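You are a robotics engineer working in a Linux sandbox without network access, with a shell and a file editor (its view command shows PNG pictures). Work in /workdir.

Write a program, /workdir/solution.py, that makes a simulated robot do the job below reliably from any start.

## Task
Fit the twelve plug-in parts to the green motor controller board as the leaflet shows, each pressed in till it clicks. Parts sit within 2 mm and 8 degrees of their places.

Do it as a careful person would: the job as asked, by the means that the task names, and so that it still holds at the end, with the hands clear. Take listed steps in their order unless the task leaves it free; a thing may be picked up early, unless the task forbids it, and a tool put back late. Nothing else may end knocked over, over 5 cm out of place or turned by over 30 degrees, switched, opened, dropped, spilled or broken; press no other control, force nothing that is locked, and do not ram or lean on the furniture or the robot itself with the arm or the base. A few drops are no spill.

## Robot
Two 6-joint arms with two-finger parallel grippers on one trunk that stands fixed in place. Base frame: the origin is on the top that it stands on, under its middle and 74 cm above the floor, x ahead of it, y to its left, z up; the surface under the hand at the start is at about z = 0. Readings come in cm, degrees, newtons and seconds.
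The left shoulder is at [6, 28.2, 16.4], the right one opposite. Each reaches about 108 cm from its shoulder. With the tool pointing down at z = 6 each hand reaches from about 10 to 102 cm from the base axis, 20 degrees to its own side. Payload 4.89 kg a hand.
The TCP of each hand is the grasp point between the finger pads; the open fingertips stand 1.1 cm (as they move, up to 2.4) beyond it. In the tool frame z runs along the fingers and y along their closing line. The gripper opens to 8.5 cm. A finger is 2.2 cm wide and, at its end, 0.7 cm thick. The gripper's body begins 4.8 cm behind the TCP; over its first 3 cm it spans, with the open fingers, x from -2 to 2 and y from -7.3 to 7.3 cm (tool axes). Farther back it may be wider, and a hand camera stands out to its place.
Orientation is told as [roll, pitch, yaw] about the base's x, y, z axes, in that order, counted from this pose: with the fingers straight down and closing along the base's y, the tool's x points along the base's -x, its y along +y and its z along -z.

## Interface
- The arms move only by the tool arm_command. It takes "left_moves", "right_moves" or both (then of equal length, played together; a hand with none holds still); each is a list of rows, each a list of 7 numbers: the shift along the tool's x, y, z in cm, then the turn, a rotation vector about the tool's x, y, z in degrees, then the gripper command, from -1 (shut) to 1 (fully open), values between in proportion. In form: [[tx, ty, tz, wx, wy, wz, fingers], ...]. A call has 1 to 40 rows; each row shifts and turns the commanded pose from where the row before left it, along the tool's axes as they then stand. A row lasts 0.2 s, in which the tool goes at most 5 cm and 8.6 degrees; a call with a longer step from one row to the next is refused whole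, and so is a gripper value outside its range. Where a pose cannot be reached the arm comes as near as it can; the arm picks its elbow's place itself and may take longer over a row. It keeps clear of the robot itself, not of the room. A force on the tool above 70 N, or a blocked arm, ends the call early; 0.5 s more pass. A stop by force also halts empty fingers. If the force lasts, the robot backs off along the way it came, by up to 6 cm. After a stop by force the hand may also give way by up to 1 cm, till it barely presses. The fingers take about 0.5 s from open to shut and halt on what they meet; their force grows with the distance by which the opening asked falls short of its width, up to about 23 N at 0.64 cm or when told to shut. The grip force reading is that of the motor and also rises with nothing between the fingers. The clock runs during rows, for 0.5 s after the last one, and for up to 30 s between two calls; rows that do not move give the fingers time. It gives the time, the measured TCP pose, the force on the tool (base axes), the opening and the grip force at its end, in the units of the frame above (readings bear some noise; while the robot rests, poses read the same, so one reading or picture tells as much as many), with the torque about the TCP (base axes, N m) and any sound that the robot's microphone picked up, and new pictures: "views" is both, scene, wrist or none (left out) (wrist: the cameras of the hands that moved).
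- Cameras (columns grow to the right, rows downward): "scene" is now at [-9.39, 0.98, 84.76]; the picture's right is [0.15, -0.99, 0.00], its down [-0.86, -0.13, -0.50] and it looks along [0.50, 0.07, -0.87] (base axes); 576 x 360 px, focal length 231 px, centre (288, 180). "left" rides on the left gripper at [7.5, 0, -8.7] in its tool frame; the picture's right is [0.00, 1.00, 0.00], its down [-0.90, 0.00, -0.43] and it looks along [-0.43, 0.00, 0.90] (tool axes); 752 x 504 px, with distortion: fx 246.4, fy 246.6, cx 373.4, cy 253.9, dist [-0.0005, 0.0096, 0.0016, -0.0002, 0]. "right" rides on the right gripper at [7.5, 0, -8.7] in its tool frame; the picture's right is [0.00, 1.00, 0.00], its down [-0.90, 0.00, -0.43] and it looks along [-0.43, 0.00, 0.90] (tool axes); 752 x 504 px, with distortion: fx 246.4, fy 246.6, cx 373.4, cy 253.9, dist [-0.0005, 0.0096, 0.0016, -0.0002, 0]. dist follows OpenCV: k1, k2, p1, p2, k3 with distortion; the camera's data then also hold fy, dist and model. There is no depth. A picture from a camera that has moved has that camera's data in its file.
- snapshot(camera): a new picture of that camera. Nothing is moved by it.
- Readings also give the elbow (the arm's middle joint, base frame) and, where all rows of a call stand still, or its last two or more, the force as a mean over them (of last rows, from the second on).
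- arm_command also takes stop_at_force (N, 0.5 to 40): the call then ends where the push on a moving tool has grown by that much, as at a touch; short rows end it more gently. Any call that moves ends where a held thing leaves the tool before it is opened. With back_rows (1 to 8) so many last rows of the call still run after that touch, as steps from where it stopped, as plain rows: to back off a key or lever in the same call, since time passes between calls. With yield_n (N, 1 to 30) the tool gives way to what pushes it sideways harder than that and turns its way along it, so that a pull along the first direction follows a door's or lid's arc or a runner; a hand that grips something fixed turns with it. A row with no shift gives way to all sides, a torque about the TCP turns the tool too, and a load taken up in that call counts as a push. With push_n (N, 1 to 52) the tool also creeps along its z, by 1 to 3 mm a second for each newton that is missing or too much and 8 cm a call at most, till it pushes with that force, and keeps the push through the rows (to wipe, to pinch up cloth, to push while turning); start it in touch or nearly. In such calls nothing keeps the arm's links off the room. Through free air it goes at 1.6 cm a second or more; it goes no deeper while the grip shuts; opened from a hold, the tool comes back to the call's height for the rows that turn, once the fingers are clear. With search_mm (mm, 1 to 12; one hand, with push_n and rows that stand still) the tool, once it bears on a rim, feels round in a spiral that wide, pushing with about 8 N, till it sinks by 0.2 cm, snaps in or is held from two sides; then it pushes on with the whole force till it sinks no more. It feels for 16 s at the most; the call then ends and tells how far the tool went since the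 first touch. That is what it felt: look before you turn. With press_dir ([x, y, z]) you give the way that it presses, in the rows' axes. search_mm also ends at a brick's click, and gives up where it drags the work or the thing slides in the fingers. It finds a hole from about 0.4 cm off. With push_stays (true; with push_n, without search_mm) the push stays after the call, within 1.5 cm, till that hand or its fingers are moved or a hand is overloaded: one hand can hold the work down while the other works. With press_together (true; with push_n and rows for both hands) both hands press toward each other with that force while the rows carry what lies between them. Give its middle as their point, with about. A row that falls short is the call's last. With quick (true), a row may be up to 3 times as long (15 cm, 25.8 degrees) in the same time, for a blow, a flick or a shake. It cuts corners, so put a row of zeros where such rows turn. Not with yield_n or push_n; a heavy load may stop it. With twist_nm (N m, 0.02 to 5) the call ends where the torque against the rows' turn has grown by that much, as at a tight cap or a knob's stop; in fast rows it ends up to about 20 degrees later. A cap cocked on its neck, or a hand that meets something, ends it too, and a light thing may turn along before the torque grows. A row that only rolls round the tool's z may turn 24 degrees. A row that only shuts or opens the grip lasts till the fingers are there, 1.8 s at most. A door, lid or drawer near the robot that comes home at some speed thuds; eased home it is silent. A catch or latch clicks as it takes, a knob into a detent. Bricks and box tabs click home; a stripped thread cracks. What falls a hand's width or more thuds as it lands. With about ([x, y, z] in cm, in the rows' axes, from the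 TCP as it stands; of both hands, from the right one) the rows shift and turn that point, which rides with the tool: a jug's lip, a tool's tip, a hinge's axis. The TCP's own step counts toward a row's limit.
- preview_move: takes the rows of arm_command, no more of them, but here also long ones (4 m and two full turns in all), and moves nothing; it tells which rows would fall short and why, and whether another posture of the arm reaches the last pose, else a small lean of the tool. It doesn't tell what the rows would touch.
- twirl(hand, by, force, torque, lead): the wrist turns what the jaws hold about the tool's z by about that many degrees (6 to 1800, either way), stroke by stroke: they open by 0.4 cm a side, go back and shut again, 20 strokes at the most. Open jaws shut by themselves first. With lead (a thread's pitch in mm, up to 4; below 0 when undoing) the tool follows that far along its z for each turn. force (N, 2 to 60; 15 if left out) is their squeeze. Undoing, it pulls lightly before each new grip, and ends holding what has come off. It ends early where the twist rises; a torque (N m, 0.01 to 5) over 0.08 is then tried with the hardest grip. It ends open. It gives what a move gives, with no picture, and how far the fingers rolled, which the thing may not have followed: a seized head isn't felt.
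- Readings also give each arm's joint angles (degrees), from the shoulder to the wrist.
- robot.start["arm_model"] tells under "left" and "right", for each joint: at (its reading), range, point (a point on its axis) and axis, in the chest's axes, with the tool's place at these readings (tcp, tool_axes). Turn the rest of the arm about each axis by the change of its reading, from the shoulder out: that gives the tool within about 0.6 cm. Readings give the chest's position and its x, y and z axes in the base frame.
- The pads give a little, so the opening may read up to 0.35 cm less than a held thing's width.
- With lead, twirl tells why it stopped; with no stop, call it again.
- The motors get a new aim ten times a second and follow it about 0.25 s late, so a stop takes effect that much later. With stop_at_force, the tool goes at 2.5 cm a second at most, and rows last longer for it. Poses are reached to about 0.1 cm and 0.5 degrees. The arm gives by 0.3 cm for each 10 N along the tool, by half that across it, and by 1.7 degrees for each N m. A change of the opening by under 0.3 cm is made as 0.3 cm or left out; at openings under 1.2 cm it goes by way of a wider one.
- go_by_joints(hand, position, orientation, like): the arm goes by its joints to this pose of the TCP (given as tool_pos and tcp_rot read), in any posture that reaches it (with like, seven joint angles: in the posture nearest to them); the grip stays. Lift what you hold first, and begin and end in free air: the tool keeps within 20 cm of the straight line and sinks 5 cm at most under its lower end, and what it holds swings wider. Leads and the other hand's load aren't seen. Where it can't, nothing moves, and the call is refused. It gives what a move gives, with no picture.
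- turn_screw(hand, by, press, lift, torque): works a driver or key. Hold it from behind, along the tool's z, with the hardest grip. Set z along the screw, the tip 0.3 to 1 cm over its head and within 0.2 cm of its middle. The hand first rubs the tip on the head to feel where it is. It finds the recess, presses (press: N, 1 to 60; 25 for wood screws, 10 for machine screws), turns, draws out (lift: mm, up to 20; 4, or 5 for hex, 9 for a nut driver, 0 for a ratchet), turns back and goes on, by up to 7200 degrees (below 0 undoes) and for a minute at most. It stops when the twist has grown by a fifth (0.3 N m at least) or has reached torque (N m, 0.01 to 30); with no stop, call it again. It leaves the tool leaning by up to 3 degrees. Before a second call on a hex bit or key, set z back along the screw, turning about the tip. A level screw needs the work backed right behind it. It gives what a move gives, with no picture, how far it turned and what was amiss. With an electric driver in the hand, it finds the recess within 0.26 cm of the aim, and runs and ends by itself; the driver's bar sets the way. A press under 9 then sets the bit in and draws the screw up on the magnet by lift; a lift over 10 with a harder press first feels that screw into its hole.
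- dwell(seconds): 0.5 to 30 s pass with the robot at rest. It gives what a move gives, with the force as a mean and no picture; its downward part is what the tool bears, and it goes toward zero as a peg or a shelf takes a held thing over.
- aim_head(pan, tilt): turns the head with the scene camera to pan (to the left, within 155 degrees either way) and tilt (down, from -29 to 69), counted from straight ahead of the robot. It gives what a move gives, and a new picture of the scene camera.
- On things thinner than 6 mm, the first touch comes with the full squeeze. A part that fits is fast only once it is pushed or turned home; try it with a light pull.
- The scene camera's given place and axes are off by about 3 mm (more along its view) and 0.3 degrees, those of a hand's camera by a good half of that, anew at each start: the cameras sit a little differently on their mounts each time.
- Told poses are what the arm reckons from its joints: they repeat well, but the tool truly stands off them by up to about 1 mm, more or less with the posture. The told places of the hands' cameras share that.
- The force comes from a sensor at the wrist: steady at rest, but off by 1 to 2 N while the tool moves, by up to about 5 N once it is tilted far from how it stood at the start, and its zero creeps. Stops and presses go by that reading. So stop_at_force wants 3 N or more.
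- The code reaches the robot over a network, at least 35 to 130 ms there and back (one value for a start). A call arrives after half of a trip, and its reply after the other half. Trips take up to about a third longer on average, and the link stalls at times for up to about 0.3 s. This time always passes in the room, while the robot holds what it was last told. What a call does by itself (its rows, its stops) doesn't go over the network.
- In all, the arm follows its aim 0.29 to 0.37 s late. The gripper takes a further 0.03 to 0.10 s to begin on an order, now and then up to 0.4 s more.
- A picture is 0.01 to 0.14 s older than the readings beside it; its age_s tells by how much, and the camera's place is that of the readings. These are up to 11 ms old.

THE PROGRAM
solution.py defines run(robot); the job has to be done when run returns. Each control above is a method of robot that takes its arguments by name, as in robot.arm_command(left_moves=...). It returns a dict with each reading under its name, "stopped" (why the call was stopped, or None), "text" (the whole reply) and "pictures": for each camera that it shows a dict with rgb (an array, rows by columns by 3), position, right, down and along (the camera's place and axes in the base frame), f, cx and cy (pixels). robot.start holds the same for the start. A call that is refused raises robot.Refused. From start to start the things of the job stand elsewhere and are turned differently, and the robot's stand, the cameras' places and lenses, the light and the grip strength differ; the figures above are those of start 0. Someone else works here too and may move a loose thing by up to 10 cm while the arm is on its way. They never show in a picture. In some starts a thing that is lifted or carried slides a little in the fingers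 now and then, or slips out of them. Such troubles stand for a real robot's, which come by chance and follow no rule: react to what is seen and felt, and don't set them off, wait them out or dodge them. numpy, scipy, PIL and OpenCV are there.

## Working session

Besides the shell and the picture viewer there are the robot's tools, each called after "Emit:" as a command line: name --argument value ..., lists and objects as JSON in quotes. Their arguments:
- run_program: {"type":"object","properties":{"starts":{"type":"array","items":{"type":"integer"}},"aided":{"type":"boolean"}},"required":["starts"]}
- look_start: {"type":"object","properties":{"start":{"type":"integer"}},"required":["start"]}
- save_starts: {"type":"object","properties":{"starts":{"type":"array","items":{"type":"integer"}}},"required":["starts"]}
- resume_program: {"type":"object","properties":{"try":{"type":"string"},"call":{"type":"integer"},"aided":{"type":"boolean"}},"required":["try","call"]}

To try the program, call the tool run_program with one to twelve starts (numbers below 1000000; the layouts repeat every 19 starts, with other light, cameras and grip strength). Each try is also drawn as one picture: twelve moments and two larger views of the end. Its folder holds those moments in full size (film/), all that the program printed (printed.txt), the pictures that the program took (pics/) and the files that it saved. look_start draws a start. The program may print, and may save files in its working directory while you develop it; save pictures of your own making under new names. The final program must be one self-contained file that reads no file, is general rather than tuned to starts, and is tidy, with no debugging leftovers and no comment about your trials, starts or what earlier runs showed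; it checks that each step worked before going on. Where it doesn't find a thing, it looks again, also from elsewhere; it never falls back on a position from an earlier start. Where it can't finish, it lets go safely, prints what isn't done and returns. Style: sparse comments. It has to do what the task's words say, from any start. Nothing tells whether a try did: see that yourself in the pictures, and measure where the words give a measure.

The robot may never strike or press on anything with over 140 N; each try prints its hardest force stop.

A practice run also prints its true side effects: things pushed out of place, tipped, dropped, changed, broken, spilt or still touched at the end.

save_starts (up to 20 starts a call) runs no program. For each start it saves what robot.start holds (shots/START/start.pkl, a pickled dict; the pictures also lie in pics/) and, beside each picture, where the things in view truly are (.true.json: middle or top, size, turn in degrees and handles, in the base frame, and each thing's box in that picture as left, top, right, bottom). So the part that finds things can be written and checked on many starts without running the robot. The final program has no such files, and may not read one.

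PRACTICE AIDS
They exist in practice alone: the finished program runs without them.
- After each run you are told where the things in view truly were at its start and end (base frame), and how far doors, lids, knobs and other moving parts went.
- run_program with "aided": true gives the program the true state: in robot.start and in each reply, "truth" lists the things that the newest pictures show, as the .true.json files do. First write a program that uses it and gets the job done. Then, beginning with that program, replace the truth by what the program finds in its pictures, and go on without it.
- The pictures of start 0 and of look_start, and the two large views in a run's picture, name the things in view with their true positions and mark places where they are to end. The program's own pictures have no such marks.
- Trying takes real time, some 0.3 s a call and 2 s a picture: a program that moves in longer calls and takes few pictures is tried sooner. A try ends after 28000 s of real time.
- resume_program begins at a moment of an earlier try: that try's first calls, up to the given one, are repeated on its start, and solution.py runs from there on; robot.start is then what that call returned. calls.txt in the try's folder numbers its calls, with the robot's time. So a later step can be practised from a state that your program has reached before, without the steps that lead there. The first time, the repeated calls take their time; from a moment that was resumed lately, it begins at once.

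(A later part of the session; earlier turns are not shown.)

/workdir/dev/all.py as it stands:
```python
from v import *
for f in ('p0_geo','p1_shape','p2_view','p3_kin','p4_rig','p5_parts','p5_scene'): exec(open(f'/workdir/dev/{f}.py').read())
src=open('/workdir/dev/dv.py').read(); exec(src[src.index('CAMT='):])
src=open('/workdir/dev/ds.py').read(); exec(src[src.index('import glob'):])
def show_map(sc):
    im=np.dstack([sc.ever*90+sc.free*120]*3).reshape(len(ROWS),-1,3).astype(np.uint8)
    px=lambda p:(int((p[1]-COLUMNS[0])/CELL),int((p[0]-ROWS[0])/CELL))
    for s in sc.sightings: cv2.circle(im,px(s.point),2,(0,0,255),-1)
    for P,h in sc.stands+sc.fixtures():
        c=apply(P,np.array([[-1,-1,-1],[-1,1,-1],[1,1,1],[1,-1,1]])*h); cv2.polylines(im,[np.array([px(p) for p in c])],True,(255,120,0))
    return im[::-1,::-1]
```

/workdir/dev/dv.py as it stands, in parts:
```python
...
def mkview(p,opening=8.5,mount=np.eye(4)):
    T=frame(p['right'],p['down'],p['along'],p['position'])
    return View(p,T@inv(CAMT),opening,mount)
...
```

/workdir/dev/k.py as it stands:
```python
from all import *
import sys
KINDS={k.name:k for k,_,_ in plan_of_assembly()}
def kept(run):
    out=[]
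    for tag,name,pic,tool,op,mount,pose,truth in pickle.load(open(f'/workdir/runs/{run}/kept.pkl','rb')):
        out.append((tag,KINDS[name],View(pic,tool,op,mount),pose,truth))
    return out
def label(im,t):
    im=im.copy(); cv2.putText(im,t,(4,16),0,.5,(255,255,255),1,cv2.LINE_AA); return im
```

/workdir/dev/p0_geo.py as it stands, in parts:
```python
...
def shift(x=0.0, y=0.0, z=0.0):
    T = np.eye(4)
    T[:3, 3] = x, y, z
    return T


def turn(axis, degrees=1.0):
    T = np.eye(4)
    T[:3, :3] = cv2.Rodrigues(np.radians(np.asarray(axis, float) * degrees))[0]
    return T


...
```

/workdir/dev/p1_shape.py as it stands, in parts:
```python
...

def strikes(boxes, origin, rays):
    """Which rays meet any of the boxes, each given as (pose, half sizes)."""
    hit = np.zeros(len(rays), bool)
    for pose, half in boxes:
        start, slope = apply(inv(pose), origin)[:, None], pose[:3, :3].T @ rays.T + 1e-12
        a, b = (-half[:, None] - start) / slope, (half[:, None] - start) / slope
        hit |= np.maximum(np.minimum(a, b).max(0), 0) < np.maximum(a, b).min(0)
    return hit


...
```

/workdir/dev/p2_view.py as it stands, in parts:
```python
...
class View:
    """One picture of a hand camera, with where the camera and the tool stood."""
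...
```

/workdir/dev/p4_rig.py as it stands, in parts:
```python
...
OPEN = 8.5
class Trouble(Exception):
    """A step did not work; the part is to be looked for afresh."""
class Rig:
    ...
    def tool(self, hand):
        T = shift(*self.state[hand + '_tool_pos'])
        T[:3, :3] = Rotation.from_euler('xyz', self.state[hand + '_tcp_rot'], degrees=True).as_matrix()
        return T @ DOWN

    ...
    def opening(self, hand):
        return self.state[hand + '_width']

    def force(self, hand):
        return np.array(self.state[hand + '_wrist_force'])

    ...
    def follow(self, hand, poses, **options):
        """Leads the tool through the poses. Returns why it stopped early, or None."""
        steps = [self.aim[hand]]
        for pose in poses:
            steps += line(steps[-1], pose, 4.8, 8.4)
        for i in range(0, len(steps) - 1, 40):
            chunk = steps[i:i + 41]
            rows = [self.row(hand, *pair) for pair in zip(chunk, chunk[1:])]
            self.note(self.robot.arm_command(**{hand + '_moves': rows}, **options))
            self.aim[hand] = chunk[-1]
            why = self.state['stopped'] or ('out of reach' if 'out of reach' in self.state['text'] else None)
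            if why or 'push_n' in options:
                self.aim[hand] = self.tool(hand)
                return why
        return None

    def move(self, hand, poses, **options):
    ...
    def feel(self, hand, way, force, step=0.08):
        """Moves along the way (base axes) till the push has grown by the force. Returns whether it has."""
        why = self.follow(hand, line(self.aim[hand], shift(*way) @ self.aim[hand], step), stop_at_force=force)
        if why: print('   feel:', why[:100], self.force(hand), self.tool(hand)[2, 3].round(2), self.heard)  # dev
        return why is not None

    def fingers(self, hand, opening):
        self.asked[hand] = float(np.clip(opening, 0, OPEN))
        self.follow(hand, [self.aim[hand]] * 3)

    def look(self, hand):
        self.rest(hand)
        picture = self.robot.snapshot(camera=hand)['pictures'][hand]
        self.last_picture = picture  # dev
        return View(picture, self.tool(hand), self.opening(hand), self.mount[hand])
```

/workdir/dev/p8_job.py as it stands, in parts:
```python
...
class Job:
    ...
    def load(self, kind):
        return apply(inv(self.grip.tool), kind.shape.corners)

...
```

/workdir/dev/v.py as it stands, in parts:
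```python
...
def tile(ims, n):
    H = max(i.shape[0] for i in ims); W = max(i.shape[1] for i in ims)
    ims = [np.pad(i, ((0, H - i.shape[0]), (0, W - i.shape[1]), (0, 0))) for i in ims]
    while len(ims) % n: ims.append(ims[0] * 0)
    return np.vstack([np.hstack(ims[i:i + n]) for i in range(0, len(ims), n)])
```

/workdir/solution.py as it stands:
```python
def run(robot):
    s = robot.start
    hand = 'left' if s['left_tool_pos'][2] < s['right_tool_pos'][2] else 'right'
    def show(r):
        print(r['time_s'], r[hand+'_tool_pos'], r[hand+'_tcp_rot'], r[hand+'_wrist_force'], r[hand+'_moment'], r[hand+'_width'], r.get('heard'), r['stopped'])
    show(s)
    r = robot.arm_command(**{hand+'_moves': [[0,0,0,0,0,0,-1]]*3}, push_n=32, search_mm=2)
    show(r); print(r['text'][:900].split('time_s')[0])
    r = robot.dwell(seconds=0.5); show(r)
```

View /workdir/pics/a.png

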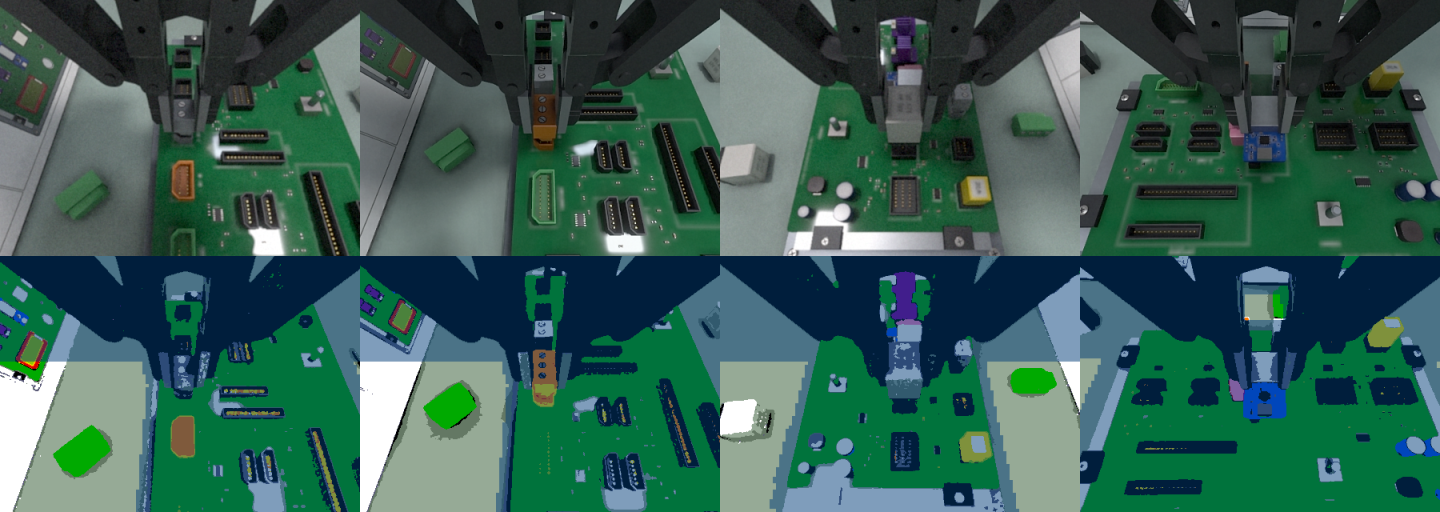

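```bash
cd /workdir; ls runs/012_start0/pics | grep png | sed -n 22,50p | tr '\n' ' '; cat runs/012_start0/pics/128_left.json 2>/dev/null | head -30; df -h /workdir | tail -1; du -sh runs/012_start0
```

```text
1005_right.png 1012_right.png 1020_right.png 1024_right.png 1030_right.png 1049_right.png 104_left.png 1053_right.png 1062_left.png 1070_left.png 1074_left.png 1078_left.png 1097_left.png 109_left.png 1101_left.png 1108_left.png 1116_left.png 1128_left.png 1132_left.png 1140_left.png 1148_left.png 114_left.png 1152_left.png 1156_left.png 1174_left.png 1178_left.png 1185_left.png 118_left.png 1193_left.png /dev/vda        252G  3.1G   79G   4% /
149M	runs/012_start0
```

```bash
cd /workdir; ls runs/012_start0/pics | grep png | sort -n | sed -n 22,40p | tr '\n' ' '; cat runs/012_start0/pics/118_left.json | tr -d ' \n'; cd dev; python - <<'E'
from k import *
import glob
fs=sorted(glob.glob('/workdir/runs/012_start0/pics/*png'),key=lambda f:int(f.split('/')[-1].split('_')[0]))
ims=[label(cv2.rotate((255*(cv2.imread(f)/255.)**.7).astype(np.uint8),cv2.ROTATE_180)[0:400,120:630],f.split('/')[-1]) for f in [fs[i] for i in (24,27,33,34,35,36)]]
cv2.imwrite('/workdir/pics/a.png',cv2.resize(tile(ims,3),None,fx=.9,fy=.9,interpolation=cv2.INTER_AREA))
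E
```

```text
109_left.png 114_left.png 118_left.png 127_left.png 132_left.png 137_left.png 146_left.png 151_left.png 156_left.png 165_left.png 173_left.png 185_left.png 190_left.png 194_left.png 198_left.png 203_left.png 207_left.png 211_left.png 216_left.png {"position":[14.96,14.04,13.46],"right":[-0.6415,0.7671,-0.0004],"down":[0.6559,0.5487,0.5183],"along":[0.3979,0.3322,-0.8552],"f":246.4,"cx":373.4,"cy":253.9,"fy":246.6,"dist":[-0.0005,0.0096,0.0016,-0.0002,0],"model":"radial","age_s":0.087}
```

View /workdir/pics/a.png

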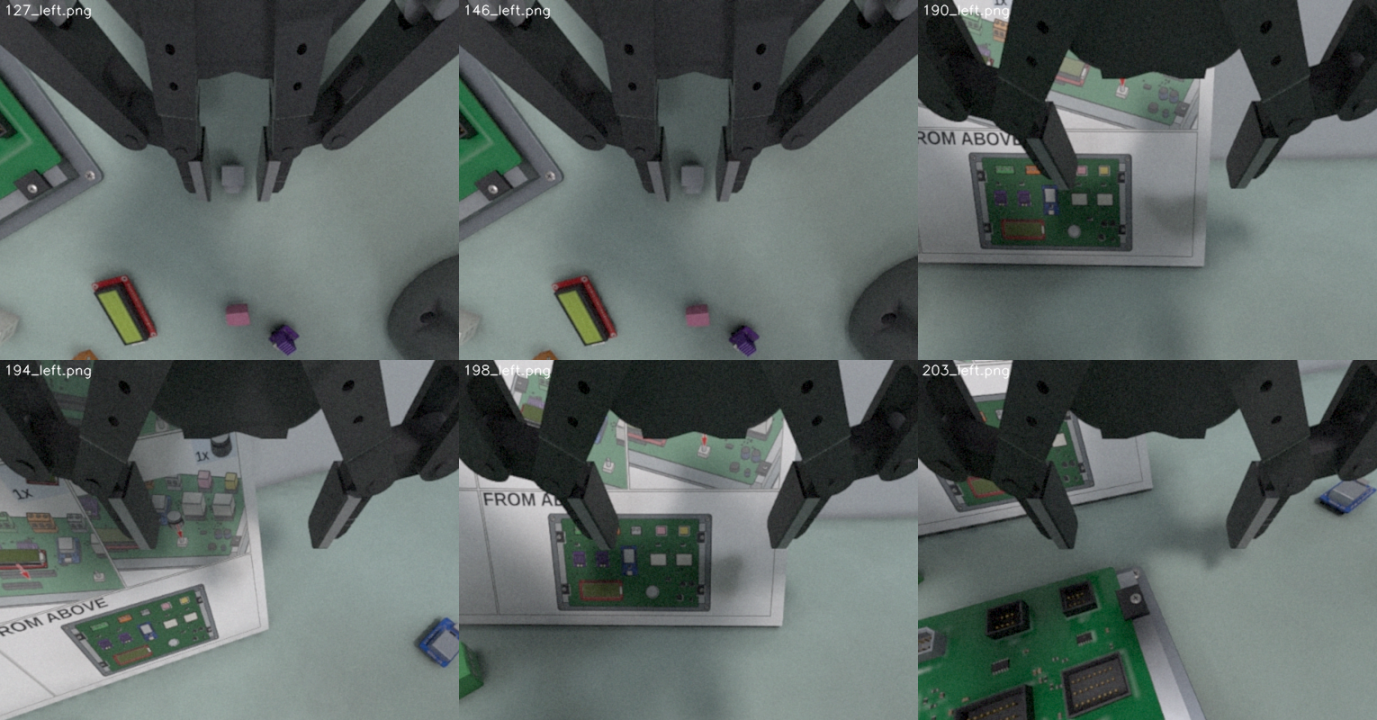

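```bash
cd /workdir/dev; python - <<'E'
def sub(f,a,b):
    s=open(f).read(); assert a in s,(f,a); open(f,'w').write(s.replace(a,b))
sub('p1_shape.py','''def strikes(boxes, origin, rays):
    """Which rays meet any of the boxes, each given as (pose, half sizes)."""''','''def strikes(boxes, origin, rays, reach=np.inf):
    """Which rays meet any of the boxes, each given as (pose, half sizes), within reach times their length."""''')
sub('p1_shape.py',"< np.maximum(a, b).min(0)","< np.minimum(np.maximum(a, b).min(0), reach)")
sub('p4_rig.py','''            why = self.state['stopped'] or ('out of reach' if 'out of reach' in self.state['text'] else None)
            if why or 'push_n' in options:
                self.aim[hand] = self.tool(hand)
                return why
        return None
''','''            why = self.state['stopped'] or ('out of reach' if 'out of reach' in self.state['text'] else None)
            if why or 'push_n' in options:
                self.aim[hand] = self.tool(hand)
                return why
        return None
''')
sub('p4_rig.py','''        if why: print('   feel:', why[:100], self.force(hand), self.tool(hand)[2, 3].round(2), self.heard)  # dev
        return why is not None

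    def fingers(self, hand, opening):
        self.asked[hand] = float(np.clip(opening, 0, OPEN))
        self.follow(hand, [self.aim[hand]] * 3)
''','''        if why and 'force' not in why:
            raise Trouble(f'the {hand} arm stopped: {why[:110]}')
        return why is not None

    def press(self, hand, force, **options):
        """Presses straight down. Returns whether something clicked."""
        self.heard = ''
        why = self.follow(hand, [self.aim[hand]] * 8, push_n=force, press_dir=(-self.aim[hand][2, :3]).tolist(), **options)
        print('   press:', why, self.force(hand), self.heard)  # dev
        return 'snap' in self.heard or 'click' in self.heard

    def fingers(self, hand, opening):
        self.asked[hand] = float(np.clip(opening, 0, OPEN))
        if self.follow(hand, [self.aim[hand]] * 3):
            self.follow(hand, [self.aim[hand]] * 3)
''')
sub('p4_rig.py','''        self.last_picture = picture  # dev
        return View(picture, self.tool(hand), self.opening(hand), self.mount[hand])
''','''        view = View(picture, self.tool(hand), self.opening(hand), self.mount[hand])
        view.source = self.robot.count, hand, {k: v for k, v in picture.items() if k != 'rgb'}, view.tool, self.opening(hand), self.mount[hand]  # dev
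        return view
''')
E
cat > p9_dev.py <<'E'


# ---- dev only
KEPT = []


def keep(tag, kind, views, pose):
    KEPT.append((tag, kind.name if kind else None, [v.source for v in views], pose))


class Counting:
    def __init__(self, robot):
        self.robot, self.count, self.start, self.Refused = robot, 0, robot.start, robot.Refused

    def __getattr__(self, name):
        def call(**kw):
            self.count += 1
            return getattr(self.robot, name)(**kw)
        return call


real_run = run


def run(robot):
    import pickle, time, builtins
    np.set_printoptions(suppress=True, legacy='1.25', linewidth=200)
    robot = Counting(robot)
    log = open('log.txt', 'w')
    def say(*a):
        builtins.print(robot.count, *a, file=log, flush=True)
    globals()['print'] = say
    try:
        real_run(robot)
    finally:
        pickle.dump(KEPT, open('kept.pkl', 'wb'))
        say('cpu', round(time.process_time()))
        builtins.print(' | '.join(l.strip()[:70] for l in open('log.txt') if l.split()[1][:1] == '!' or 'ot done' in l or 'All twelve' in l)[-700:])
E
cat > build.py <<'E'
import sys,re
final='final' in sys.argv
files=['p0_geo','p1_shape','p2_view','p3_kin','p4_rig','p5_parts','p5_scene','p6_move','p7_grasp','p8_job']+([] if final else ['p9_dev']+sys.argv[1:])
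src='\n\n'.join(open(f'/workdir/dev/{f}.py').read().strip('\n')+'\n' for f in files)
if final:
    src=''.join(l for l in src.splitlines(True) if not l.rstrip().endswith('# dev'))
src=re.sub(r'\n{4,}','\n\n\n',src)
open('/workdir/solution.py','w').write(src); compile(src,'s','exec'); print(len(src.splitlines()),'lines')
E
python -c "import numpy; print(numpy.__version__)"; python - <<'E'
from k import *
fs=['/workdir/runs/012_start0/pics/'+f for f in ('056_right.png','071_right.png')]
import glob,json
fs=sorted(glob.glob('/workdir/runs/012_start0/pics/*png'),key=lambda f:int(f.split('/')[-1].split('_')[0]))[11:21]
board=shift(37.76,0.13)@turn(Z,-89.79)
# ortho at several heights
out=[]
for f in fs[1:3]:
    p=json.load(open(f[:-3]+'json')); p={k:np.array(v) if isinstance(v,list) else v for k,v in p.items()}; p['rgb']=cv2.imread(f)[:,:,::-1]
    v=mkview(p); im=show(v); out.append(cv2.resize(im[100:400,150:600],None,fx=1.5,fy=1.5,interpolation=cv2.INTER_CUBIC))
cv2.imwrite('/workdir/pics/a.png',np.hstack(out))
E
```

```text
2.3.5
```

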